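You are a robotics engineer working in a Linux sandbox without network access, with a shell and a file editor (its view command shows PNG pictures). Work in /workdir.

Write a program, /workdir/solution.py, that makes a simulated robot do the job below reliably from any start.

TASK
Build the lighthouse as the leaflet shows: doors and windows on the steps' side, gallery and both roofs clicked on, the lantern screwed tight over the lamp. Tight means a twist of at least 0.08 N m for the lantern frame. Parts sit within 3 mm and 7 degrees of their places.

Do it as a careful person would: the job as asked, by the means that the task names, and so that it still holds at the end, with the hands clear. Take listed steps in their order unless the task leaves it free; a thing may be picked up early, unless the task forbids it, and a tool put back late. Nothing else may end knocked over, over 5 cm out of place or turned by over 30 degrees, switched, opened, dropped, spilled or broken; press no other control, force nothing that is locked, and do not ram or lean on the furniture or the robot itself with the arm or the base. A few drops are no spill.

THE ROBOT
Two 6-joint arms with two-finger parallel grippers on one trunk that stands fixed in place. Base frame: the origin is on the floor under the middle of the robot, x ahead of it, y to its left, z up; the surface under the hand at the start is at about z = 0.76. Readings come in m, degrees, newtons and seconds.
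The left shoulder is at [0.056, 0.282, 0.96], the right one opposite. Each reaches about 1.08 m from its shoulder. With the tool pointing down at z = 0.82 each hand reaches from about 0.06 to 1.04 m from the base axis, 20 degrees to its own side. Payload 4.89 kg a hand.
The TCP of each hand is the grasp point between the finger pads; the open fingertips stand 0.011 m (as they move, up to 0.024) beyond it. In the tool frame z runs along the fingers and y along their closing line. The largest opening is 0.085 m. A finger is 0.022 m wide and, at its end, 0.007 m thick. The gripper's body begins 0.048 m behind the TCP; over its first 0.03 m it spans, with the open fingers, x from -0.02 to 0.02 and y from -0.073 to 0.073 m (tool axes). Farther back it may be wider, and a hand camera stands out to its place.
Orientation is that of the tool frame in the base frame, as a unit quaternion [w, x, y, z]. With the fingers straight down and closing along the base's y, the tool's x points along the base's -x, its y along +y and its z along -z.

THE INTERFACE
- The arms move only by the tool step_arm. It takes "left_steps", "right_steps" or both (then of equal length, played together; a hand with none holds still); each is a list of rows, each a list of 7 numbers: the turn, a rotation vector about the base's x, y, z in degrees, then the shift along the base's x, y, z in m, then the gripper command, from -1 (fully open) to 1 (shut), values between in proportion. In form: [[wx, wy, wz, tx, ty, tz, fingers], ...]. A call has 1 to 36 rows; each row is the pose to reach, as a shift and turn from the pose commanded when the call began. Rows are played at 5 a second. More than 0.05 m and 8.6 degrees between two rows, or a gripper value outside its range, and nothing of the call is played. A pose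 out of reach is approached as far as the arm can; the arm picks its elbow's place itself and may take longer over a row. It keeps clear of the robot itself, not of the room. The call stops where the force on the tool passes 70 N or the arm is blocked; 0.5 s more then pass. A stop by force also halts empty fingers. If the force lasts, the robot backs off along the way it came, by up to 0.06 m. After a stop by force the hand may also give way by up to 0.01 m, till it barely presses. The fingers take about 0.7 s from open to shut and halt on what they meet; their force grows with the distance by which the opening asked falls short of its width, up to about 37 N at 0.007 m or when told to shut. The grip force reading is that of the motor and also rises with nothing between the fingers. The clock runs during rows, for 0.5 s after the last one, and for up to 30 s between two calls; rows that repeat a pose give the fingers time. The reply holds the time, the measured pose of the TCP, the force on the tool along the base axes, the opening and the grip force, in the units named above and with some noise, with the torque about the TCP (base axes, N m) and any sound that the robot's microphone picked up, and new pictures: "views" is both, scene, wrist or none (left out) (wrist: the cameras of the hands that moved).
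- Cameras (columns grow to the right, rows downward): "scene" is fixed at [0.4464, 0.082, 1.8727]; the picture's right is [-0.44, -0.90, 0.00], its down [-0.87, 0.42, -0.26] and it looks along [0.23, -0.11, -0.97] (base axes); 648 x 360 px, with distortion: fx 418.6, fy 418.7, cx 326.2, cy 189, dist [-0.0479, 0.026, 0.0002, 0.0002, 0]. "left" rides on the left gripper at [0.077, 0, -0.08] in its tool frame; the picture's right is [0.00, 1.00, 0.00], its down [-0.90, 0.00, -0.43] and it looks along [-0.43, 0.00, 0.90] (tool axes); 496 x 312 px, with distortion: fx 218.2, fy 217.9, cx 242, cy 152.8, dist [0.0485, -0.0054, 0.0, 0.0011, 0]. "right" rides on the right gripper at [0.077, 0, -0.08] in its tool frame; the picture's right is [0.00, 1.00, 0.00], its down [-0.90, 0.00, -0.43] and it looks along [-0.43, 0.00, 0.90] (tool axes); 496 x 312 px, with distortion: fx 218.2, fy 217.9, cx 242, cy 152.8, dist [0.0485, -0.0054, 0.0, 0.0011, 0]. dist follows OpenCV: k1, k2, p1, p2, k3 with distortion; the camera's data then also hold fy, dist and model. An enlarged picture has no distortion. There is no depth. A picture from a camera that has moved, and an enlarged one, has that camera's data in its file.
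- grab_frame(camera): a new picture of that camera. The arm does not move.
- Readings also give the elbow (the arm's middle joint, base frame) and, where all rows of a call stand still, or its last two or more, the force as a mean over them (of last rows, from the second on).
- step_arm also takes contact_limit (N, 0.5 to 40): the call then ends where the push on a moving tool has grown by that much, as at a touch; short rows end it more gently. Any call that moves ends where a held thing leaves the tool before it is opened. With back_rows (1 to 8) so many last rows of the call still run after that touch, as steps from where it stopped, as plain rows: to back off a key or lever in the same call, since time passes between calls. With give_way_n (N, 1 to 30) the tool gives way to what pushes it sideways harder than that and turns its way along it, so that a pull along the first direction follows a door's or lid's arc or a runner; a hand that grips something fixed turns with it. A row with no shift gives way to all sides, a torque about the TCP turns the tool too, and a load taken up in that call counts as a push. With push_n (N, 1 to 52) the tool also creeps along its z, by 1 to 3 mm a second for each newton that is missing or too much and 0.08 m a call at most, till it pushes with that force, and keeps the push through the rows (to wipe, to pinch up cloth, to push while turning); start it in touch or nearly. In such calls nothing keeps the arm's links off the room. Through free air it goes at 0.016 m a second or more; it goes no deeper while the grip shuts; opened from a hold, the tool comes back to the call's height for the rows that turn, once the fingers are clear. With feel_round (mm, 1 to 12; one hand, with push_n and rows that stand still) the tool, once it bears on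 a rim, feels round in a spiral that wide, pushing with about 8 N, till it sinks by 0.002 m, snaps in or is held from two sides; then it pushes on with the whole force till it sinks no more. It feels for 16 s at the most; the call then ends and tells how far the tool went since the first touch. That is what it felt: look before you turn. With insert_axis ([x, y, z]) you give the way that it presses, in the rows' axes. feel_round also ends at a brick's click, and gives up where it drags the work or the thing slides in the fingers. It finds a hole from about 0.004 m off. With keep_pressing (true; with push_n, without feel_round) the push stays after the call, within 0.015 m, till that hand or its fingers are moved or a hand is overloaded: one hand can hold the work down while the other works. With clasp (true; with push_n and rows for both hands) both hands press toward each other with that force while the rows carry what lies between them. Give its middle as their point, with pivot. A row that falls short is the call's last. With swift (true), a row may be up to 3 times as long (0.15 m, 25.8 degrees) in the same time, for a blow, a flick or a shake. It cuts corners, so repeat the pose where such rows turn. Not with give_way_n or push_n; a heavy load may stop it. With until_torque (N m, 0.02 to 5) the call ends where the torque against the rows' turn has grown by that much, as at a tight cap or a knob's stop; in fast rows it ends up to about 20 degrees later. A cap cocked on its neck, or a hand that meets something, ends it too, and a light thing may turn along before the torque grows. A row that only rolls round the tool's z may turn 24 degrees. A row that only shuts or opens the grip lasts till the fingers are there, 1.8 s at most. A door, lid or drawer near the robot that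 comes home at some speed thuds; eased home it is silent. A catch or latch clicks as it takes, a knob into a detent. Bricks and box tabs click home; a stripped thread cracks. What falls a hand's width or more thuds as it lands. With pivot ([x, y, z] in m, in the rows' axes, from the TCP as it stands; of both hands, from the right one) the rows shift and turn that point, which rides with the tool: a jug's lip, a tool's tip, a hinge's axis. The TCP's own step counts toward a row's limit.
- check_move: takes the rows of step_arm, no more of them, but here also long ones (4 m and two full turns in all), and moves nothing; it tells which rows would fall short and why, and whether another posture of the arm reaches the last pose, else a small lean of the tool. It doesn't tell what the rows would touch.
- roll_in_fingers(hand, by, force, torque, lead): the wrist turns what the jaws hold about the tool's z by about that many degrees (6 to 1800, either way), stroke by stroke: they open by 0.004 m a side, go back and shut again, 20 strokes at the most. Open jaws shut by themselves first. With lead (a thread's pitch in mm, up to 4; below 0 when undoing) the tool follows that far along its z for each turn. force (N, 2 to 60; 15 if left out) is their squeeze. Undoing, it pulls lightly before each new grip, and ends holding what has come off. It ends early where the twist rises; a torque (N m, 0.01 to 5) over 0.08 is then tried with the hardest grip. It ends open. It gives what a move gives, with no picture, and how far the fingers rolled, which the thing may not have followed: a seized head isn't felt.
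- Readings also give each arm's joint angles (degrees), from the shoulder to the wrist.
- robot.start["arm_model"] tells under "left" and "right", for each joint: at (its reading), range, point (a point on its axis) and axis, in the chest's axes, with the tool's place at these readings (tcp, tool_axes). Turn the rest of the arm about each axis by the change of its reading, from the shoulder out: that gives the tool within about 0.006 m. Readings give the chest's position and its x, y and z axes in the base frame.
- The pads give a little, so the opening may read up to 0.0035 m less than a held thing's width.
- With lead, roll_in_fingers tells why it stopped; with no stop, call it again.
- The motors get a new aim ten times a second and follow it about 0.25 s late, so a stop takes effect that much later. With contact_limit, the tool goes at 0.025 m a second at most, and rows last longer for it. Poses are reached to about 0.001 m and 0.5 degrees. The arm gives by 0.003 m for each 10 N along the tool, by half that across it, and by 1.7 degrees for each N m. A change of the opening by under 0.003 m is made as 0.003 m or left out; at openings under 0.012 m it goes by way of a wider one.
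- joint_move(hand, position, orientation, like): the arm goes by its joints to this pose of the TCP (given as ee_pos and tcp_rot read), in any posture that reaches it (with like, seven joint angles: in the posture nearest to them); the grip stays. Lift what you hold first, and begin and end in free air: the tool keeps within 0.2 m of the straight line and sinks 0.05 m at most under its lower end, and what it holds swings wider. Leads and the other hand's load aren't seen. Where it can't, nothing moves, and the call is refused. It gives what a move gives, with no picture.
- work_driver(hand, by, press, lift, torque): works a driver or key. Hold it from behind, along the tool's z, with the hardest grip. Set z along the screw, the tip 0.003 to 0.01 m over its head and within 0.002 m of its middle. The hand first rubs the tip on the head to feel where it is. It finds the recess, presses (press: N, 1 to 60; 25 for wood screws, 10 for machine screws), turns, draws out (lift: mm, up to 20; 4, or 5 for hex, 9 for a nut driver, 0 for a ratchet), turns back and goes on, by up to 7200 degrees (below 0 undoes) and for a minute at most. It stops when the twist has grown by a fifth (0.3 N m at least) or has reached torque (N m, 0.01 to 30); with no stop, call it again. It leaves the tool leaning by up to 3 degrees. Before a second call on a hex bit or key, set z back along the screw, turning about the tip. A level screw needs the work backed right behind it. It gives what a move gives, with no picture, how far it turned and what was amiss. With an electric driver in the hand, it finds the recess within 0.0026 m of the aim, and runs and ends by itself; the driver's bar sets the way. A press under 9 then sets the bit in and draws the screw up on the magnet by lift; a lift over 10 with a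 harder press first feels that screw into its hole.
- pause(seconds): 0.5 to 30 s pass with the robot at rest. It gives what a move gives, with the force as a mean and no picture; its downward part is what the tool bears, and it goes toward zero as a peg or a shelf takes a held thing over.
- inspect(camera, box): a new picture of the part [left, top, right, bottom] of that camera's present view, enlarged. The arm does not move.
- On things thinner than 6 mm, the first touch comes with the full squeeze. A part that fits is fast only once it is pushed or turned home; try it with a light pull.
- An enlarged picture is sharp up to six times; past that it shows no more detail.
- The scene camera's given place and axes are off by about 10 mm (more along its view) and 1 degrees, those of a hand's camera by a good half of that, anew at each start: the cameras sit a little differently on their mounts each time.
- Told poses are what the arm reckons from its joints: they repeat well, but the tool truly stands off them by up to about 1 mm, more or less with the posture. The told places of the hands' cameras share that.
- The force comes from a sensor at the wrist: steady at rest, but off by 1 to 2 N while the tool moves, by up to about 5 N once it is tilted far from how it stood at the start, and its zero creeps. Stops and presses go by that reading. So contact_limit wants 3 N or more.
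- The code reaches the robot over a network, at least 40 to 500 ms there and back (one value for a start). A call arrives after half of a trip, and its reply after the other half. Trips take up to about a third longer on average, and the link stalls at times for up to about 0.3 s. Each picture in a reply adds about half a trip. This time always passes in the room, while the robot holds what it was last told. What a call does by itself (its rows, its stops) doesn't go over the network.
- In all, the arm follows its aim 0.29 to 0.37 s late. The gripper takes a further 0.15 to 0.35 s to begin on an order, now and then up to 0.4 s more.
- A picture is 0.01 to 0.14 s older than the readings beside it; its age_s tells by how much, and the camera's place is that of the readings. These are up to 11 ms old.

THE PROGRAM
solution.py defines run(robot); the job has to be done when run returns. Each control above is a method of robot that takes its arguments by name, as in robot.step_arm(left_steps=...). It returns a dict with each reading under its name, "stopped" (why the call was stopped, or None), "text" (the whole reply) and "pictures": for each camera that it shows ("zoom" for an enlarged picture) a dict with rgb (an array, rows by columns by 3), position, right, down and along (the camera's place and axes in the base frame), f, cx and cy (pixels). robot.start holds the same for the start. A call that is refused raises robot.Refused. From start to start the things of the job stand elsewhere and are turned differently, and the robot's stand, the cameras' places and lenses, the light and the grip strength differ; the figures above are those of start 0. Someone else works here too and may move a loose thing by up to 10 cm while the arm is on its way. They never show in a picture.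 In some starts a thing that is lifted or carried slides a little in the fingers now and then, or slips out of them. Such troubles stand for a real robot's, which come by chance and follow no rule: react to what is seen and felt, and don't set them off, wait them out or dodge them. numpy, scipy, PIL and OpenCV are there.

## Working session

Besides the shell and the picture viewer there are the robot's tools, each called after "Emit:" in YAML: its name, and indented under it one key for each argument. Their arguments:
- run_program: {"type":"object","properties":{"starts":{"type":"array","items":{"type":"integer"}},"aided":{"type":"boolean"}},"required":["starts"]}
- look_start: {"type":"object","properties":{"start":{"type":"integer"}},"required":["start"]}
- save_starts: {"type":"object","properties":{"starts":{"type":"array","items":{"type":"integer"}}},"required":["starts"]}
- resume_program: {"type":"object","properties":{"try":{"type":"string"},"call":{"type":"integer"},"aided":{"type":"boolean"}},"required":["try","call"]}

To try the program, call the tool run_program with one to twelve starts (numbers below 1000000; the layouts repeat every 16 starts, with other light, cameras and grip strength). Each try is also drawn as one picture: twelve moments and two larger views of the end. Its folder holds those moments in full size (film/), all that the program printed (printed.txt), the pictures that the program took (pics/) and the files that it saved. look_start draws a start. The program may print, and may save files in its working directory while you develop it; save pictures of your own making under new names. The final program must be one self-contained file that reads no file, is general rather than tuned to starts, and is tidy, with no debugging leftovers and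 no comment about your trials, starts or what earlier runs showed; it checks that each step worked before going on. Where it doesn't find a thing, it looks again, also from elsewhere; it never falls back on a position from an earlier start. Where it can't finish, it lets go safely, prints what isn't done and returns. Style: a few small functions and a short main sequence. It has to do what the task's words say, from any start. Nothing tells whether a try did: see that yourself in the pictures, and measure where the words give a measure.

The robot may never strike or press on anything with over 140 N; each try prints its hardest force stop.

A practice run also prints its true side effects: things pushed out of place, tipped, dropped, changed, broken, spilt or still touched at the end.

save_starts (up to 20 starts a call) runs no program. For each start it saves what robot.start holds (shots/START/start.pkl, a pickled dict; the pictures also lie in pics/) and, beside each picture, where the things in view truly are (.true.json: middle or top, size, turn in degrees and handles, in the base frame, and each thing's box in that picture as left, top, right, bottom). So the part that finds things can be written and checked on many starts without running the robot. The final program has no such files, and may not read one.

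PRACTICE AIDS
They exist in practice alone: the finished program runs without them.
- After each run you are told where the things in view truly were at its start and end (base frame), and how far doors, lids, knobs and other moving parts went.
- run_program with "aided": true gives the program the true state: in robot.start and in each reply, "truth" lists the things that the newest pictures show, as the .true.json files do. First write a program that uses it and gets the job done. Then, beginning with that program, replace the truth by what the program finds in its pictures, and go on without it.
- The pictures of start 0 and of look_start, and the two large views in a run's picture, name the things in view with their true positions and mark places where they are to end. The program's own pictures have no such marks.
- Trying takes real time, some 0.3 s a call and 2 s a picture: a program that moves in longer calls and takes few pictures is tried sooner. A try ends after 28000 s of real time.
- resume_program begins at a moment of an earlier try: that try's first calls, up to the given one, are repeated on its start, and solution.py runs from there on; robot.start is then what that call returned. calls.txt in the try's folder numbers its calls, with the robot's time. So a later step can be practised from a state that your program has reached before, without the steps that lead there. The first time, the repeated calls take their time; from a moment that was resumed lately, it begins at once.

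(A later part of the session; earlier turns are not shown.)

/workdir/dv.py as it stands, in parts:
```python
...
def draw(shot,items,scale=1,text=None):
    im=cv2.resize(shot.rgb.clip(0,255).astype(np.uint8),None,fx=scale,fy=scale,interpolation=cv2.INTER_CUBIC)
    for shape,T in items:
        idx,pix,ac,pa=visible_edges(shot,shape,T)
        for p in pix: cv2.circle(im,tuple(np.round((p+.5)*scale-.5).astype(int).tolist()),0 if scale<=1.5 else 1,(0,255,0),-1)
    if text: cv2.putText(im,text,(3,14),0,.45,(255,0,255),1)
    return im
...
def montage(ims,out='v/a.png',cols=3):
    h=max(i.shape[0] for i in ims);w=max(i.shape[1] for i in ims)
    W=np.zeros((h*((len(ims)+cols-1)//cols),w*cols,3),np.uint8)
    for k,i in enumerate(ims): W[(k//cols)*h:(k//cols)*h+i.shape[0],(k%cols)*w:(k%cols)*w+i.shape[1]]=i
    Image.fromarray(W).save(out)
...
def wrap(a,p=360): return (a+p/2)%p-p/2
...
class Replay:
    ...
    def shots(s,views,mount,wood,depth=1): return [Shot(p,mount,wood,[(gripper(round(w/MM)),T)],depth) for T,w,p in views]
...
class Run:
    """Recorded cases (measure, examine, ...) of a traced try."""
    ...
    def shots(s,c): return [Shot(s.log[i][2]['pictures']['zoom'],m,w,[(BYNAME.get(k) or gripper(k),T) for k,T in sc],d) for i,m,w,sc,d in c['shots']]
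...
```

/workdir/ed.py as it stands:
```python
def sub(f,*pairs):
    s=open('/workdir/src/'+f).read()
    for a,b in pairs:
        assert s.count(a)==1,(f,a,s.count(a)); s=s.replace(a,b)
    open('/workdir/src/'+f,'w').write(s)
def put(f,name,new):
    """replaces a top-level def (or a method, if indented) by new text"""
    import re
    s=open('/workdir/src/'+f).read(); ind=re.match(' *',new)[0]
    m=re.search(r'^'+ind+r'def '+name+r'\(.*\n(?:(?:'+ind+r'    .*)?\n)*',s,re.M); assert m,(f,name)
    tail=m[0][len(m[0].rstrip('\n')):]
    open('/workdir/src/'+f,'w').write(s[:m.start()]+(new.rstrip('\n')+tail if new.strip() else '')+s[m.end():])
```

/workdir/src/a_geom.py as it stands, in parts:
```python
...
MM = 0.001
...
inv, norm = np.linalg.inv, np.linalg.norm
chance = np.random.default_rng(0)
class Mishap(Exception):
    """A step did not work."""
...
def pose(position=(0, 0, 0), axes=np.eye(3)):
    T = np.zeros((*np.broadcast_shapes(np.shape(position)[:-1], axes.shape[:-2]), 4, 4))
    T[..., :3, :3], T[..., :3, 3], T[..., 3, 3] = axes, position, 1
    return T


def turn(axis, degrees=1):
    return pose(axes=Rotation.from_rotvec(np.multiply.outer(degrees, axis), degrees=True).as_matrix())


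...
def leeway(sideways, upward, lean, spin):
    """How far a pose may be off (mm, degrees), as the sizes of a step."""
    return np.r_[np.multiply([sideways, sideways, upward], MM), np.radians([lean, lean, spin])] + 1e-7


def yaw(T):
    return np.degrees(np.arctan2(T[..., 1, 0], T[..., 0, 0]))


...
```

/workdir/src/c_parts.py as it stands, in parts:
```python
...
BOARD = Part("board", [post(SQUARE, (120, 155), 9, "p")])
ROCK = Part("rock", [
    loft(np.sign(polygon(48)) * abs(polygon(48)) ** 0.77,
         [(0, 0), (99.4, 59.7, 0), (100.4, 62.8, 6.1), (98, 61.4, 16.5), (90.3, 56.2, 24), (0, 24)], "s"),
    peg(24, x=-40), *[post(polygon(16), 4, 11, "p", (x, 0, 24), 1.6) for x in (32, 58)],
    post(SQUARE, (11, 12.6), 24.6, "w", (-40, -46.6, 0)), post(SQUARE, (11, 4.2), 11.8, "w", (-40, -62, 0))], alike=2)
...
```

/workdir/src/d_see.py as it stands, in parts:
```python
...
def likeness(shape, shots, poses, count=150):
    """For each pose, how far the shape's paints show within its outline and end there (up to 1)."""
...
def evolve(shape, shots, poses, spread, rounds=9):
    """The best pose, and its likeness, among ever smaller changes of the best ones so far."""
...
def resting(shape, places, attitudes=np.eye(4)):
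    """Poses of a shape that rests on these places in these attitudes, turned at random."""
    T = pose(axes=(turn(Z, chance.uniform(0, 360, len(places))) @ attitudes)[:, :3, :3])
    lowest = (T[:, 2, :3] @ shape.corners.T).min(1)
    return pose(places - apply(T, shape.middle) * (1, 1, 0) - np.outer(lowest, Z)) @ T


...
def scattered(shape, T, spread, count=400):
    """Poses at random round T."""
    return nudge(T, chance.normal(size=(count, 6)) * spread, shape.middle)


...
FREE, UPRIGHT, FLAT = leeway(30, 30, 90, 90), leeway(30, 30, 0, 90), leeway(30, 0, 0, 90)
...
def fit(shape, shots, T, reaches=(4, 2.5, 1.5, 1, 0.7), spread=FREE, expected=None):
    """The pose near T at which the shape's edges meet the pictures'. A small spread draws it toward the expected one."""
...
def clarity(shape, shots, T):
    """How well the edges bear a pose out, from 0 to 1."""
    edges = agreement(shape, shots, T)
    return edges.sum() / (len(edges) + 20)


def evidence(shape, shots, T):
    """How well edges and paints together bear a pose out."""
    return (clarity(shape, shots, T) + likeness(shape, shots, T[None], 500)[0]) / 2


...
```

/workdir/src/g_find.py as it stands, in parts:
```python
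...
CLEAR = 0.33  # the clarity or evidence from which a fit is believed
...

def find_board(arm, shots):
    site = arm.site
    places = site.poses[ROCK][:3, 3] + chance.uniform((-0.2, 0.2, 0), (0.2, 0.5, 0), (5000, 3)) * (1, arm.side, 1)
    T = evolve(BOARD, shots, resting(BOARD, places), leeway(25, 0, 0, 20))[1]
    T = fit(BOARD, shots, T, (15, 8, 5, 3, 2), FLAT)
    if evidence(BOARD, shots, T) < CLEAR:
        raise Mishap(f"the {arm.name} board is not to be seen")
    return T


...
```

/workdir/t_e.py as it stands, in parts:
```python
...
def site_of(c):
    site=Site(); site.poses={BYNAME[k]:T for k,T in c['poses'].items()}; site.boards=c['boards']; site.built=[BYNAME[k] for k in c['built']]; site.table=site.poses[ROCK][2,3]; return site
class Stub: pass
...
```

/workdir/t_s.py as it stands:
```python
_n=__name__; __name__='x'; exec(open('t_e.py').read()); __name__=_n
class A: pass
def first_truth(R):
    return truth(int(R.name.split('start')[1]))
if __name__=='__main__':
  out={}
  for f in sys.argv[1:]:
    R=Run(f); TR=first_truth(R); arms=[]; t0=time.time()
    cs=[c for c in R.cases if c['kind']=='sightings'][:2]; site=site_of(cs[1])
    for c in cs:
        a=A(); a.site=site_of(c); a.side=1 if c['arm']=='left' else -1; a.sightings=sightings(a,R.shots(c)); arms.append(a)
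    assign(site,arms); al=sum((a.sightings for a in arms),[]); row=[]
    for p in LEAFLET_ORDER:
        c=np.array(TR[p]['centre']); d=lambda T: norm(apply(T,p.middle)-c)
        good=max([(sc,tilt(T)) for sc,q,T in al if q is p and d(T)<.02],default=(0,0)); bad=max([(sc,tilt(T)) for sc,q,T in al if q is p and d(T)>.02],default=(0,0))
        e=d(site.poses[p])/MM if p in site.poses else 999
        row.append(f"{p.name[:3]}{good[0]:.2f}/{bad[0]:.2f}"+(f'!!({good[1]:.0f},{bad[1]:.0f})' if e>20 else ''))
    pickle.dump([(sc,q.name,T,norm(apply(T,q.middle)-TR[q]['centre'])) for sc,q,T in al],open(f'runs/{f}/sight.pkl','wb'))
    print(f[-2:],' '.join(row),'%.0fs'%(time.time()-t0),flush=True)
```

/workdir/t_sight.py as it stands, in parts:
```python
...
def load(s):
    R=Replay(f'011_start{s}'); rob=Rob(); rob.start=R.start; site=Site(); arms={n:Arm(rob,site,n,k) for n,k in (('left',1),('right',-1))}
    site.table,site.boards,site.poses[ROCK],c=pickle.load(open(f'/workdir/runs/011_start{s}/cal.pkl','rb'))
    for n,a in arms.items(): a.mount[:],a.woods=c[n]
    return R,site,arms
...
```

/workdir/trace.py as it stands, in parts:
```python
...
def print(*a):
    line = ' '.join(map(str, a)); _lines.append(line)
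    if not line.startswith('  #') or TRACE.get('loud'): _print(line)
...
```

Emit:
resume_program:
  try: "015_start34"
  call: 294
  aided: true

```text
start 34: the program ran to its end; ended at 806 s after 14 calls; force stops 0; side effects: lh lantern is still touched; picture: runs/016_start34/film.png
truly, at the start (base frame, m): lighthouse rock middle [0.684, 0.013, 0.778], turned 1.0 degrees; brick plinth middle [0.535, 0.199, 0.787], turned 141.0 degrees; wide tower drum middle [0.612, 0.466, 0.801], turned 100.0 degrees; middle tower drum middle [0.702, 0.37, 0.801], turned -35.0 degrees; narrow tower drum middle [0.563, 0.295, 0.8], turned 40.0 degrees; little lamp middle [0.567, -0.301, 0.787], turned 138.0 degrees; cottage middle [0.705, -0.317, 0.788], turned -3.0 degrees; gallery middle [0.657, -0.117, 0.782], turned 92.0 degrees; lantern frame middle [0.538, -0.347, 0.787], turned -33.0 degrees; pointed lantern roof middle [0.653, -0.231, 0.787], turned -118.0 degrees; cottage roof middle [0.623, -0.395, 0.781], turned -6.0 degrees; lighthouse parts board middle [0.646, -0.262, 0.764], turned -93.0 degrees; lighthouse parts board middle [0.664, 0.35, 0.764], turned -88.0 degrees; striped menu card middle [0.877, -0.404, 0.799], turned -121.0 degrees; striped menu card middle [0.894, 0.406, 0.802], turned -55.0 degrees; leaflet middle [0.93, 0.03, 0.893], turned -90.0 degrees
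truly, at the end (base frame, m): lighthouse rock middle [0.684, 0.013, 0.778], turned 1.0 degrees; brick plinth middle [0.644, 0.014, 0.805], turned 5.0 degrees; wide tower drum middle [0.644, 0.014, 0.846], turned 9.0 degrees; middle tower drum middle [0.643, 0.014, 0.898], turned 13.0 degrees; narrow tower drum middle [0.643, 0.014, 0.949], turned 16.0 degrees; little lamp middle [0.642, 0.014, 1.002], turned -169.0 degrees; gallery middle [0.642, 0.014, 0.983], turned -180.0 degrees; lantern frame middle [0.642, 0.014, 1.009], turned -123.0 degrees; pointed lantern roof middle [0.653, -0.231, 0.787], turned -118.0 degrees; cottage roof middle [0.729, 0.017, 0.827], turned 1.0 degrees; leaflet middle [0.93, 0.03, 0.893], turned -90.0 degrees; lighthouse parts board middle [0.646, -0.262, 0.764], turned -93.0 degrees; lighthouse parts board middle [0.664, 0.35, 0.764], turned -88.0 degrees
gripped az -100 Mz 0.0 [('lant', 9.0), ('gall', 115.0), ('narr', -13.0)] 
slow az -88 Mz -0.01 [('lant', 21.0), ('gall', 127.0), ('narr', -1.0)] 
slow az -76 Mz -0.03 [('lant', 33.0), ('gall', 139.0), ('narr', 11.0)] 
slow az -64 Mz -0.09 [('lant', 45.0), ('gall', 151.0), ('narr', 19.0)] 
slow az -52 Mz -0.09 [('lant', 57.0), ('gall', 163.0), ('narr', 19.0)] 
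0.08 az -22 Mz -0.12 [('lant', 87.0), ('gall', -178.0), ('narr', 19.0)] 
0.1 az 8 Mz -0.02 [('lant', 117.0), ('gall', -179.0), ('narr', 17.0)] 
0.12 az 39 Mz -0.03 [('lant', 147.0), ('gall', -180.0), ('narr', 16.0)] 
0.15 az 68 Mz -0.02 [('lant', 177.0), ('gall', -180.0), ('narr', 16.0)] 
0.2 az 98 Mz -0.02 [('lant', -153.0), ('gall', -180.0), ('narr', 16.0)] 
0.25 az 128 Mz -0.02 [('lant', -123.0), ('gall', -180.0), ('narr', 16.0)]
```

```bash
cd /workdir && export OMP_NUM_THREADS=1
cat > t3.py <<'E'
__name__='x'; exec(open('t_e.py').read())
for f in sorted(glob.glob('runs/01[45]_*'))[int(sys.argv[1])::2]:
    R=Run(f[5:]); row=[]
    for c in R.cases:
        if c['kind']=='find_board':
            sh=R.shots(c); T=c['result']; s=lambda T: f"{clarity(BOARD,sh,T):.2f}/{likeness(BOARD,sh,T[None],500)[0]:.2f}"
            W=[fit(BOARD,sh,Q,(15,8,5,3,2),FLAT) for Q in (T@turn(Z,90),T@pose(.05*X),T@pose(.05*Y),T@pose(-.05*Y))]
            W=[Q for Q in W if norm((Q-T)[:3,3])>.01 or abs(yaw(inv(T)@Q))>10]
            row.append(s(T)+' wrong '+s(max(W,key=lambda Q: evidence(BOARD,sh,Q))))
    print(f[-2:],*row,sep=' | ')
E
(python t3.py 0 > o1.txt & python t3.py 1 > o2.txt; wait); cat o1.txt o2.txt
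```

```text
16 | 0.47/0.53 wrong 0.29/0.44 | 0.52/0.60 wrong 0.28/0.50
18 | 0.54/0.61 wrong 0.26/0.48 | 0.41/0.52 wrong 0.21/0.47
20 | 0.52/0.48 wrong 0.32/0.45 | 0.41/0.46 wrong 0.23/0.43
24 | 0.45/0.52 wrong 0.22/0.43 | 0.47/0.55 wrong 0.28/0.49
28 | 0.53/0.52 wrong 0.29/0.41 | 0.62/0.63 wrong 0.33/0.49
30 | 0.53/0.65 wrong 0.27/0.51 | 0.59/0.65 wrong 0.35/0.53
33 | 0.48/0.52 wrong 0.29/0.48 | 0.34/0.56 wrong 0.31/0.54
35 | 0.63/0.68 wrong 0.36/0.57 | 0.54/0.60 wrong 0.25/0.47
38 | 0.62/0.62 wrong 0.39/0.58 | 0.42/0.53 wrong 0.26/0.44
40 | 0.60/0.59 wrong 0.30/0.47 | 0.60/0.62 wrong 0.34/0.53
43 | 0.53/0.58 wrong 0.30/0.49 | 0.44/0.59 wrong 0.29/0.55
45 | 0.51/0.49 wrong 0.33/0.44 | 0.46/0.41 wrong 0.24/0.45
17 | 0.40/0.43 wrong 0.27/0.43 | 0.32/0.54 wrong 0.30/0.53
19 | 0.51/0.59 wrong 0.28/0.52 | 0.55/0.60 wrong 0.25/0.49
23 | 0.47/0.49 wrong 0.26/0.46 | 0.48/0.56 wrong 0.27/0.47
25 | 0.37/0.51 wrong 0.26/0.47 | 0.38/0.56 wrong 0.20/0.47
29 | 0.42/0.48 wrong 0.27/0.43 | 0.42/0.42 wrong 0.25/0.48
31 | 0.57/0.52 wrong 0.37/0.48 | 0.52/0.47 wrong 0.28/0.42
34 | 0.46/0.53 wrong 0.26/0.42 | 0.59/0.55 wrong 0.38/0.49
37 | 0.47/0.42 wrong 0.30/0.43 | 0.55/0.48 wrong 0.42/0.34
39 | 0.63/0.60 wrong 0.35/0.51 | 0.41/0.48 wrong 0.24/0.45
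42 | 0.41/0.53 wrong 0.23/0.43 | 0.46/0.56 wrong 0.27/0.46
44 | 0.51/0.57 wrong 0.28/0.45 | 0.52/0.55 wrong 0.24/0.43
46 | 0.22/0.51 wrong 0.20/0.50 | 0.61/0.64 wrong 0.36/0.54
```

```bash
cd /workdir && export OMP_NUM_THREADS=1 && cat > t_b.py <<'E'
__name__='x'; exec(open('t_e.py').read())
def true_boards(s):
    th={}
    for f in [f for k in (0,16,32) for f in glob.glob(f'/workdir/shots/{s%16+k}/pics/*.true.json')]:
        for t in json.load(open(f))['things']:
            if 'board' in t['name']: th[t['centre'][1]>.05]=pose([*t['centre'][:2],.76])@turn(Z,t['yaw']+90)
    return th
ims=[]
for f in sorted(glob.glob('runs/01[45]_*'))[int(sys.argv[1])::2]:
    R=Run(f[5:]); row=[]; TB=true_boards(int(f[-2:]))
    for c in R.cases:
        if c['kind']=='find_board':
            sh=R.shots(c); T=c['result']; B=TB[c['arm']=='left']; t0=time.time()
            if len(sys.argv)>2: a=Stub(); a.site=site_of(c); a.side=1 if c['arm']=='left' else -1; a.name=c['arm']; T=find_board(a,sh)
            d=(T-B)[:2,3]/MM; dy=wrap(yaw(T)-yaw(B),180)
            if norm(d)>4 or abs(dy)>1.5: print(f[-2:],c['arm'],d.round(),round(dy),'ev %.2f'%evidence(BOARD,sh,T)); ims+=[draw(s,[(BOARD,T)]) for s in sh]
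print('%.1fs'%(time.time()-t0)); ims and montage(ims[:9],f'v/b{sys.argv[1]}.png')
E
(python t_b.py 0 > o1.txt & python t_b.py 1 > o2.txt; wait); cat o1.txt o2.txt
```

```text
33 right [  0. -13.] 1 ev 0.45
0.0s
17 right [ -0. -15.] 0 ev 0.43
46 left [ -0. -27.] 0 ev 0.37
0.0s
```

View /workdir/v/b1.png

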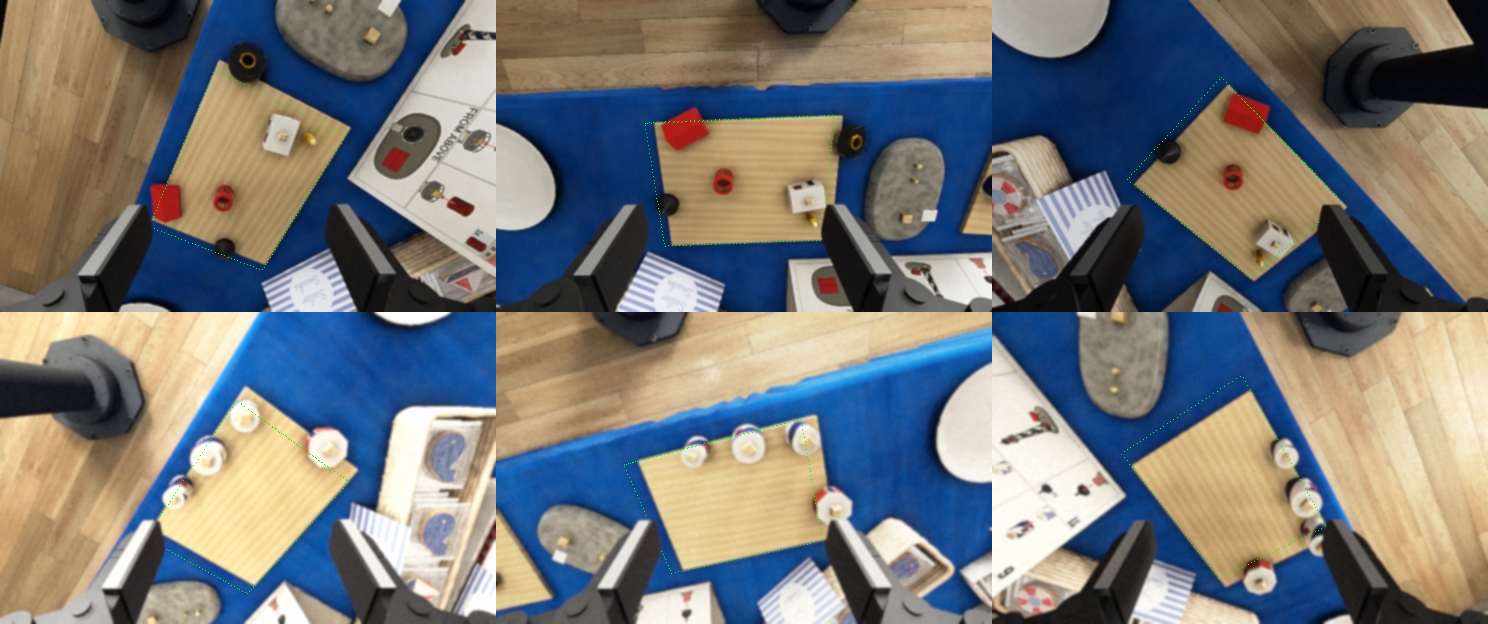

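```bash
cd /workdir && export OMP_NUM_THREADS=1 && python - <<'E'
from ed import *
put('g_find.py','find_board','''def find_board(arm, shots):
    places = arm.site.poses[ROCK][:3, 3] + chance.uniform((-0.2, 0.2, 0), (0.2, 0.5, 0), (5000, 3)) * (1, arm.side, 1)
    rough = evolve(BOARD, shots, resting(BOARD, places), leeway(25, 0, 0, 20))[1]
    fits = [fit(BOARD, shots, T, (15, 8, 5, 3, 2), FLAT) for T in scattered(BOARD, rough, leeway(15, 0, 0, 2), 24)]
    T = max(fits, key=lambda T: evidence(BOARD, shots, T))
    if evidence(BOARD, shots, T) < CLEAR:
        raise Mishap(f"the {arm.name} board is not to be seen")
    return T
''')
E
(python t_b.py 0 r > o1.txt & python t_b.py 1 r > o2.txt; wait); cat o1.txt o2.txt; (python t_s.py 015_start{33,34,35,37,38,39} > o1.txt &  python t_s.py 015_start{40,42,43,44,45,46} > o2.txt; wait); cat o1.txt o2.txt
```

```text
0.9s
0.8s
33 cot0.45/0.34 cot0.66/0.41 pli0.42/0.27 wid0.42/0.31 mid0.37/0.36 nar0.38/0.27 gal0.28/0.22 lam0.42/0.19 lan0.51/0.29 poi0.48/0.30 66s
34 cot0.55/0.29 cot0.76/0.32 pli0.36/0.27 wid0.37/0.30 mid0.36/0.29 nar0.38/0.23 gal0.31/0.19 lam0.42/0.00 lan0.56/0.28 poi0.53/0.31 60s
35 cot0.52/0.38 cot0.69/0.34 pli0.46/0.27 wid0.50/0.31 mid0.46/0.31 nar0.38/0.31 gal0.40/0.20 lam0.41/0.00 lan0.55/0.32 poi0.50/0.29 57s
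37 cot0.45/0.27 cot0.77/0.33 pli0.41/0.24 wid0.46/0.29 mid0.37/0.30 nar0.40/0.23 gal0.32/0.21 lam0.33/0.00 lan0.48/0.28 poi0.36/0.32 39s
38 cot0.40/0.40!!(12,68) cot0.70/0.34 pli0.46/0.24 wid0.47/0.29 mid0.38/0.42 nar0.43/0.32 gal0.29/0.19 lam0.28/0.21 lan0.43/0.27 poi0.45/0.30 57s
39 cot0.46/0.28 cot0.71/0.33 pli0.44/0.27 wid0.47/0.30 mid0.38/0.31 nar0.42/0.30 gal0.30/0.18 lam0.39/0.20 lan0.32/0.28 poi0.35/0.29 36s
40 cot0.56/0.50 cot0.78/0.34 pli0.44/0.28 wid0.43/0.29 mid0.39/0.27 nar0.44/0.25 gal0.36/0.20 lam0.39/0.00 lan0.51/0.30 poi0.42/0.33 58s
42 cot0.51/0.35 cot0.74/0.35 pli0.37/0.29 wid0.43/0.28 mid0.36/0.28 nar0.38/0.24 gal0.32/0.18 lam0.37/0.19 lan0.47/0.29 poi0.39/0.27 56s
43 cot0.49/0.46 cot0.71/0.33 pli0.45/0.30 wid0.43/0.28 mid0.40/0.32 nar0.43/0.22 gal0.31/0.20 lam0.40/0.15 lan0.42/0.28 poi0.52/0.33 56s
44 cot0.50/0.33 cot0.63/0.36 pli0.45/0.27 wid0.47/0.34 mid0.40/0.30 nar0.41/0.26 gal0.26/0.21 lam0.32/0.00 lan0.51/0.25 poi0.54/0.28 43s
45 cot0.58/0.26 cot0.63/0.38 pli0.42/0.25 wid0.42/0.31 mid0.40/0.30 nar0.40/0.22 gal0.28/0.19 lam0.37/0.00 lan0.45/0.27 poi0.34/0.31 37s
46 cot0.42/0.30 cot0.72/0.32 pli0.35/0.29 wid0.39/0.25 mid0.32/0.28 nar0.37/0.21 gal0.35/0.21 lam0.54/0.00 lan0.57/0.29 poi0.52/0.32 34s
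```

```bash
cd /workdir && ls && cat build.sh && wc -l src/*
```

```text
ba.py
build.sh
dev.py
dims.pkl
dims.py
dv.py
e1.txt
ed.py
fake.py
feat.pkl
ims1.pkl
ims2.pkl
labelled.pkl
lib0.py
mounts.pkl
o1.txt
o2.txt
old
pics
proto_lib.py
replay.py
runs
shots
solution.py
src
start0
t0.py
t1.py
t2.py
t3.py
t4.py
t5.py
t6.py
t_b.py
t_col.py
t_e.py
t_exam.py
t_g.py
t_l.py
t_lab.py
t_lay.py
t_log.py
t_m.py
t_m2.py
t_off.py
t_reach.py
t_rock.py
t_s.py
t_sight.py
t_v.py
tile.py
trace.py
v
x_survey.py
x_tight.py
#!/bin/bash
# build.sh [extra files]: concatenates src/ (and dev add-ons) into solution.py
cd /workdir && cat src/*.py "$@" > solution.py && python -c "import solution" && wc -l solution.py
  110 src/a_geom.py
   87 src/b_shape.py
   89 src/c_parts.py
  263 src/d_see.py
   81 src/e_site.py
  165 src/f_arm.py
  136 src/g_find.py
  405 src/h_job.py
 1336 total
```

```bash
cd /workdir && cat src/h_job.py
```

```text
# ---------------------------------------------------------------- choosing a grip

def grip_at(width, twist, pitch, height, depth):
    """A part's pose in the tool frame. The fingertips pass its axis at this height by this depth."""
    tips = pose(np.multiply.outer(height, Z)) @ turn(Z, twist) @ DOWN @ turn(Y, pitch)
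    return inv(tips @ pose(np.multiply.outer(depth - fingertips(width), Z)))


def jaw_lines(part, first=0):
    return zip(np.tile(part.widths, 2), first + np.arange(2 * len(part.widths)) * 180 / len(part.widths))


def room_to_take(arm, ground, poses, width):
    return np.min([arm.room(ground, poses @ pose(-back * Z), width) for back in (0, APPROACH / 2, APPROACH)], 0)


def beside(part, goal, hold):
    """The tool's pose that holds a part above a goal and out of the camera's way to it."""
    tool = raised(goal, part.entry + 0.019) @ inv(hold)
    return pose(-unit(tool[..., :3, 0] * (1, 1, 0)) * (part.widths.max() / 2 + 0.014)) @ tool


def upright_grips(arm, part, goals, pitch):
    """Grips from above that also reach one of these poses of the part: score, hold, width and that pose."""
    here, there = Ground(arm.site, part), Ground(arm.site, part, part.base)
    for (width, twist), higher in product(jaw_lines(part), (0, 2.5 * MM)):
        hold = grip_at(width, twist, pitch, part.band[0] + higher + PAD * np.sin(np.radians(pitch)) / 2, 0)
        start, ends = arm.site.poses[part] @ inv(hold), goals @ inv(hold)
        able = arm.reaches(beside(part, goals, hold)) & arm.reaches(ends @ pose(-APPROACH * Z))
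        take = room_to_take(arm, here, start[None], width)[0] if able.any() else 0
        room = np.minimum(take, able * arm.room(there, ends, width)) if take else [0]
        rolls = posture(arm.side, np.r_[[arm.tool, start], ends])[2]
        rolling = abs(rolls[1] - rolls[0]) + abs(rolls[2:] - rolls[1]) + 2 * abs(rolls[2:])
        for i in np.flatnonzero(room):
            yield np.sqrt(room[i]) - rolling[i] / 2000 - 200 * higher + 10 * width + chance.normal(0, 0.03), hold, width, goals[i]


def straight_grip(arm, part, goals, pitches):
    """The best grip from above, at the first of these pitches of the hand that has one: hold, width and goal, or None."""
    for pitch in pitches:
        options = list(upright_grips(arm, part, goals, pitch))
        if options:
            return max(options, key=lambda option: option[0])[1:]


def firm_holds(part, width, twist):
    """Holds from all round at random, in which the pads cover enough of a part: the holds, and the lengths covered."""
    low, high = part.band[0] / 3, part.band[1]
    holds = grip_at(width, twist, *chance.uniform((-180, low, -4 * MM), (180, high, 14 * MM), (8000, 3)).T)
    x, _, z = np.moveaxis(apply(holds, np.outer(np.linspace(low, high, 20), Z)), -1, 0)
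    bites = ((abs(x) < PAD - MM) & (z < fingertips(width) - MM)).mean(1) * (high - low)
    firm = bites > min(8 * MM, 0.6 * (high - low))
    return holds[firm], bites[firm]


def any_grips(arm, part):
    """Grips from any side that leave room for the hand: score, hold and width, the best first."""
    T, ground, options = arm.site.poses[part], Ground(arm.site, part), []
    for width, twist in jaw_lines(part, np.degrees(np.arctan2(T[2, 1], T[2, 0])) * (len(part.widths) > 4)):
        slant = abs((T @ turn(Z, twist))[2, 1])
        if slant < 0.55:
            holds, bites = firm_holds(part, width, twist)
            tools = T @ inv(holds)
            clear = ground.clearance(apply(tools, gripper(round(width / MM)).corners))[0] > 0
            some = np.flatnonzero(clear & arm.reaches(tools))[:250]
            rooms = room_to_take(arm, ground, tools[some], width)
            options += [(np.sqrt(room) + 40 * bites[i] - 3 * slant, holds[i], width) for i, room in zip(some, rooms) if room]
    return sorted(options, key=lambda option: -option[0])


def free_spots(site, part):
    """Points on the boards that are well clear of the other parts, and not far from this one."""
    spots = np.concatenate([apply(T, chance.uniform((-0.08, -0.11, 0.009), (0.08, 0.11, 0.009), (200, 3))) for T in site.boards])
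    gaps = np.min([norm((spots - site.middle(other))[:, :2], axis=1) - other.radius for other in site.poses if other is not part], 0)
    return spots[np.argsort(0.12 * norm(spots - site.middle(part), axis=1) - np.minimum(gaps, 0.07))[:40]]


def way_to_set_down(arm, part, grips):
    """The grip, and the pose on a board, that bring a part nearest to standing: hold, width and that pose."""
    ground, spots = Ground(arm.site, part), free_spots(arm.site, part)
    for tipped in (0, 25, 48, 90) if part.squat else (0, 90):
        options = []
        for score, hold, width in grips:
            lean = leaning((DOWN @ hold)[:3, 2])
            if abs(norm(lean) - tipped) < 56 and len(options) < 150:
                goals = resting(part, spots, turn(unit(lean) * tipped - lean) @ DOWN @ hold)
                room = arm.room(ground, goals @ inv(hold), width)
                scores = score + np.sqrt(room) + tilt(goals @ inv(hold)) / 100 - goals[:, 0, 2]
                options += [(scores[i], hold, width, goals[i]) for i in np.flatnonzero(room > 1)[:10]]
        if options:
            return max(options, key=lambda option: option[0])[1:]
    raise Mishap("there is no room for the hand")


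# ---------------------------------------------------------------- handling

def grasp(arm, part, hold, width):
    """Closes the fingers on a part, once a last look has shown it still to be there."""
    site, before = arm.site, arm.site.middle(part)
    approach = site.poses[part] @ inv(hold) @ pose(-APPROACH * Z)
    arm.opening = width + GAP
    arm.travel(approach)
    arm.ease(approach)
    site.poses[part] = measure(arm, part, site.poses[part], leeway(1.5, 0.2, 0, 2))
    if norm(site.middle(part) - before) > 4 * MM:
        raise Mishap("it has moved")
    try:
        arm.ease(site.poses[part] @ inv(hold))
        arm.jaws(0)
        if not -4.5 * MM < arm.width - width < 2.5 * MM:
            raise Mishap("the fingers did not close on it as they should")
    except Mishap:
        arm.let_go()
        raise
    arm.part, arm.hold, arm.sounds = part, inv(arm.tool) @ site.poses[part], ""


def take_in_place(arm, part):
    """Grips a part to turn or press it where it is. If the hand can't stand upright, leaning far gives it most play."""
    grip = straight_grip(arm, part, arm.site.poses[part][None], (0, 24, 16, 8))
    if not grip:
        raise Mishap("there is no room for the hand")
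    grasp(arm, part, *grip[:2])


def measure_hold(arm):
    """Measures how the held part sits in the fingers, and says whether that could be seen."""
    with suppress(Mishap):
        arm.hold = inv(arm.tool) @ measure(arm, arm.part, arm.held, leeway(1, 3, 0.3, 3))
        return True


def lift(arm):
    arm.move(raised(arm.tool, 0.035), 0.01)
    measure_hold(arm)


def line_up(arm, goal):
    """Brings the held part down to a pose, correcting sideways as it goes."""
    arm.ease(raised(goal, 4 * MM) @ inv(arm.hold))
    for above in (2 * MM, 0):
        arm.move(pose((raised(goal, above) - arm.held)[:3, 3] * (0.75, 0.75, 1)) @ arm.tool)


def touch_down(arm, goal):
    """Lowers the held part slowly until it bears, at most to a little below a pose. Returns how far above that it is."""
    arm.move(raised(arm.tool, goal[2, 3] - arm.held[2, 3] - 4 * MM), 1.2 * MM, contact_limit=3)
    return arm.held[2, 3] - goal[2, 3]


def set_down(arm, goal):
    lift(arm)
    arm.travel(raised(goal, 0.035) @ inv(arm.hold))
    measure_hold(arm)
    if not arm.move(raised(goal, 8 * MM) @ inv(arm.hold), 4 * MM, contact_limit=8):
        touch_down(arm, goal)
    arm.let_go()


def take_aim(arm, goal):
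    """Measures the held part and its base from beside its seat, and returns the goal moved over that base."""
    site, part = arm.site, arm.part
    arm.travel(beside(part, goal, arm.hold))
    if not measure_hold(arm):
        raise Mishap("it is not in the fingers as it should be")
    try:
        site.poses[part.base] = measure(arm, part.base, site.poses[part.base], leeway(1.5, 0, 0, 0), goal[:3, 3])
    except Mishap:
        site.built = [other for other in site.built if other is not part.base]
        raise
    return pose(site.seat(part)[:3, 3], goal[:3, :3])


def insert(arm, goal):
    """Sets the held part on its base. Where it only meets the rim, it is tried a little to each side."""
    part = arm.part
    lift(arm)
    for ring_size in (0.7 * MM, 1.4 * MM):
        goal = take_aim(arm, goal)
        arm.travel(raised(goal, part.entry + 0.019) @ inv(arm.hold))
        for x, y in [(0, 0), *polygon(6) * ring_size]:
            line_up(arm, pose([x, y, part.entry + 2 * MM]) @ goal)
            if touch_down(arm, goal) > MM:
                arm.press(6)
            if arm.held[2, 3] - goal[2, 3] < 0.65 * part.entry:
                return
            arm.move(raised(arm.tool, 4 * MM))
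    raise Mishap("it does not go onto its base")


def press_on_top(arm, part):
    """Presses on a part with the tips of the shut fingers."""
    top = arm.site.seat(part)[:3, 3] + Z * (part.corners[:, 2].max() + 7 * MM)
    poised = pose(top, arm.tool[:3, :3]) @ pose(-fingertips(0) * Z)
    arm.ease(raised(poised, 0.012))
    arm.jaws(0)
    arm.ease(poised)
    arm.move(raised(poised, -0.012), 2 * MM, contact_limit=3)
    arm.press(35)
    arm.move(poised, 0.01)


def click(arm):
    """Presses the held part home. If the fingers slide down it before it clicks, they press on its top."""
    part = arm.part
    for newtons in (21, 27):
        if "snap" not in arm.sounds and arm.held[2, 3] > arm.site.seat(part)[2, 3] - 3 * MM:
            arm.press(newtons)
    if "snap" not in arm.sounds:
        arm.let_go()
        press_on_top(arm, part)
    if "snap" not in arm.sounds:
        raise Mishap("it did not click")


def swing(arm, start, centre, degrees, step=8, **options):
    """Turns the tool from a pose on about the vertical through a point."""
    angles = np.linspace(0, degrees, int(abs(degrees) / step) + 2)[1:]
    return arm.play(about(centre, angles) @ start, **options)


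def stroke(arm, start, centre, way):
    """How far the tool can turn about the vertical through a point, from a pose on and this way round."""
    poses = about(centre, way * np.arange(5, 330, 5)) @ start
    room = arm.room(Ground(arm.site, FRAME, LAMP, GALLERY), poses, arm.width)
    return way * 5 * np.cumprod(room > 1).sum()


def screw(arm):
    """Turns the held part clockwise, stroke by stroke, until three times running the twist has passed TIGHT."""
    start, centre, turned, stops = arm.tool, arm.held[:3, 3], 0, 0
    while stops < 3:
        if turned > 2000:
            raise Mishap("it does not get tight")
        if stroke(arm, start, centre, -1) > -45:
            back = stroke(arm, start, centre, 1)
            arm.jaws(arm.width + GAP)
            swing(arm, start, centre, back)
            start = about(centre, back) @ start
            arm.jaws(0)
        before = arm.tool
        stopped = swing(arm, start, centre, max(stroke(arm, start, centre, -1), -159), push_n=4, until_torque=TIGHT)
        degrees = yaw(arm.tool @ inv(before))
        start = raised(about(centre, degrees) @ start, (arm.tool - start)[2, 3])
        turned, stops = turned + max(-degrees, 30), stops + 1 if "torque" in (stopped or "") else 0


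def twists(arm):
    """Looks at the tower from the side, and returns how far each drum is turned from the rock."""
    site = arm.site
    arm.opening = OPEN
    arm.travel(arm.viewpoint(site.middle(MIDDLE), 0.28, chance.uniform(-30, 30), 25))
    shift = (measure(arm, GALLERY, site.poses[GALLERY], leeway(1.5, 1.5, 0, 0)) - site.poses[GALLERY])[:3, 3]
    for part in (WIDE, MIDDLE, NARROW):
        expected = pose(shift) @ site.poses[part] @ turn(Z, site.twist(part.base) - site.twist(part))
        site.poses[part] = pose(-shift) @ measure(arm, part, expected, leeway(1, 0, 0, 6))
    return np.array([site.twist(part) for part in (WIDE, MIDDLE, NARROW)])


def untwist(arm):
    """Tightening drags each drum round within the play of its peg. Turning the gallery back and forth shares that out."""
    site = arm.site
    for _ in range(4):
        turned = twists(arm)
        if abs(turned).max() < 4.5:
            return
        take_in_place(arm, GALLERY)
        for degrees in (9 - turned[-1], -11):
            swing(arm, arm.tool, arm.held[:3, 3], degrees, 3)
        arm.let_go()
    raise Mishap("the drums stay twisted")


# ---------------------------------------------------------------- the job

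TIGHT = 0.22  # N m


def one_of(arms, y):
    """The arm on this side, once the other has made way."""
    left, right = arms
    arm, other = (left, right) if y > 0 else (right, left)
    other.park()
    return arm


def insist(step, *variants):
    """Tries a step with one set of arguments after another, until it works."""
    for variant in variants[:-1]:
        try:
            return step(*variant)
        except Mishap as trouble:
            print(f"Trying again: {trouble}.")
    return step(*variants[-1])


def get_bearings(arm, x, y):
    arm.site.poses.pop(ROCK, None)
    spot_rock(arm, x, y)
    calibrate(arm)


def first_survey(arm):
    shots = side_shots(arm)
    arm.site.boards.append(find_board(arm, shots))
    arm.sightings = sightings(arm, shots)


def search(site, arms, part):
    """Looks over the table anew, first on the side of the arm that last worked, until a part is clearly seen."""
    for arm in arms:
        arm.sightings = [sighting for sighting in arm.sightings if sighting[1] is not part]
    for arm in sorted(arms, key=lambda arm: -arm.readings["t"]):
        one_of(arms, arm.side)
        arm.sightings = sightings(arm, side_shots(arm))
        if assign(site, arms).get(part, 0) > CLEAR:
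            return
    if part not in site.poses:
        raise Mishap("it is not to be seen")


def bring(arm, part):
    """Puts a part on its base, or else only stands it up on a board because it lay awkwardly."""
    site = arm.site
    grip = straight_grip(arm, part, site.seat(part) @ turn(Z, np.arange(part.ways) * 360 / part.ways), (0, 8, 16, 24))
    try:
        hold, width, goal = grip or way_to_set_down(arm, part, any_grips(arm, part))
        grasp(arm, part, hold, width)
    except Mishap:
        del site.poses[part]
        raise
    (insert if grip else set_down)(arm, goal)
    if grip and part is FRAME and tilt(arm.tool) < 175:  # a hand at the end of its reach has too short a stroke
        arm.let_go()


def finish(arm):
    """Clicks or screws the held part on, if it is that kind, lets go, and looks at how it sits."""
    site, part = arm.site, arm.part
    try:
        if part.clicks:
            click(arm)
        elif part is FRAME:
            screw(arm)
    finally:
        arm.let_go()
    site.fast.add(part)
    site.poses[part] = measure(arm, part, site.settled(part), leeway(1, 2, 1, 4))


def add(site, arms, part):
    """One go at getting a part into its place."""
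    if part not in site.poses:
        search(site, arms, part)
    arm = one_of(arms, site.middle(part)[1])
    examine(arm, part)
    to_fasten = part.clicks or part is FRAME
    if not site.is_seated(part) or (to_fasten and part not in site.fast):
        site.fast.discard(part)
        (take_in_place if to_fasten and site.is_seated(part, 0.65 * part.entry) else bring)(arm, part)
        if not arm.part:
            return
        finish(arm)
    if not site.is_seated(part):
        raise Mishap("it does not sit as it should")
    site.poses[part] = site.settled(part)
    if part is FRAME:
        untwist(arm)
    site.built.append(part)


def free_hand(arm):
    if arm.part:
        set_down(arm, way_to_set_down(arm, arm.part, [(0, arm.hold, arm.width)])[2])


def build(site, arms):
    for arm in arms:
        insist(get_bearings, *[(one_of(arms, arm.side), x, y) for x, y in ((0.7, 0), (0.6, -0.15), (0.75, 0.15))])
        insist(first_survey, [arm], [arm], [arm])
    assign(site, arms)
    goes = Counter()
    while site.loose() and goes[site.loose()[0]] < 12:
        part = site.loose()[0]
        goes[part] += 1
        try:
            for arm in arms:
                free_hand(arm)
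            add(site, arms, part)
        except Mishap as trouble:
            print(f"The {part.name}: {trouble}.")


def run(robot):
    site = Site()
    arms = Arm(robot, site, "left", 1), Arm(robot, site, "right", -1)
    for step, *arguments in [(build, site, arms), *((step, arm) for step in (free_hand, Arm.park) for arm in arms)]:
        try:
            step(*arguments)
        except Mishap as trouble:
            print(f"Gave up: {trouble}.")
    missing = ", ".join(part.name for part in site.loose())
    print(f"Not done: {missing}." if missing else "The lighthouse is built.")
```

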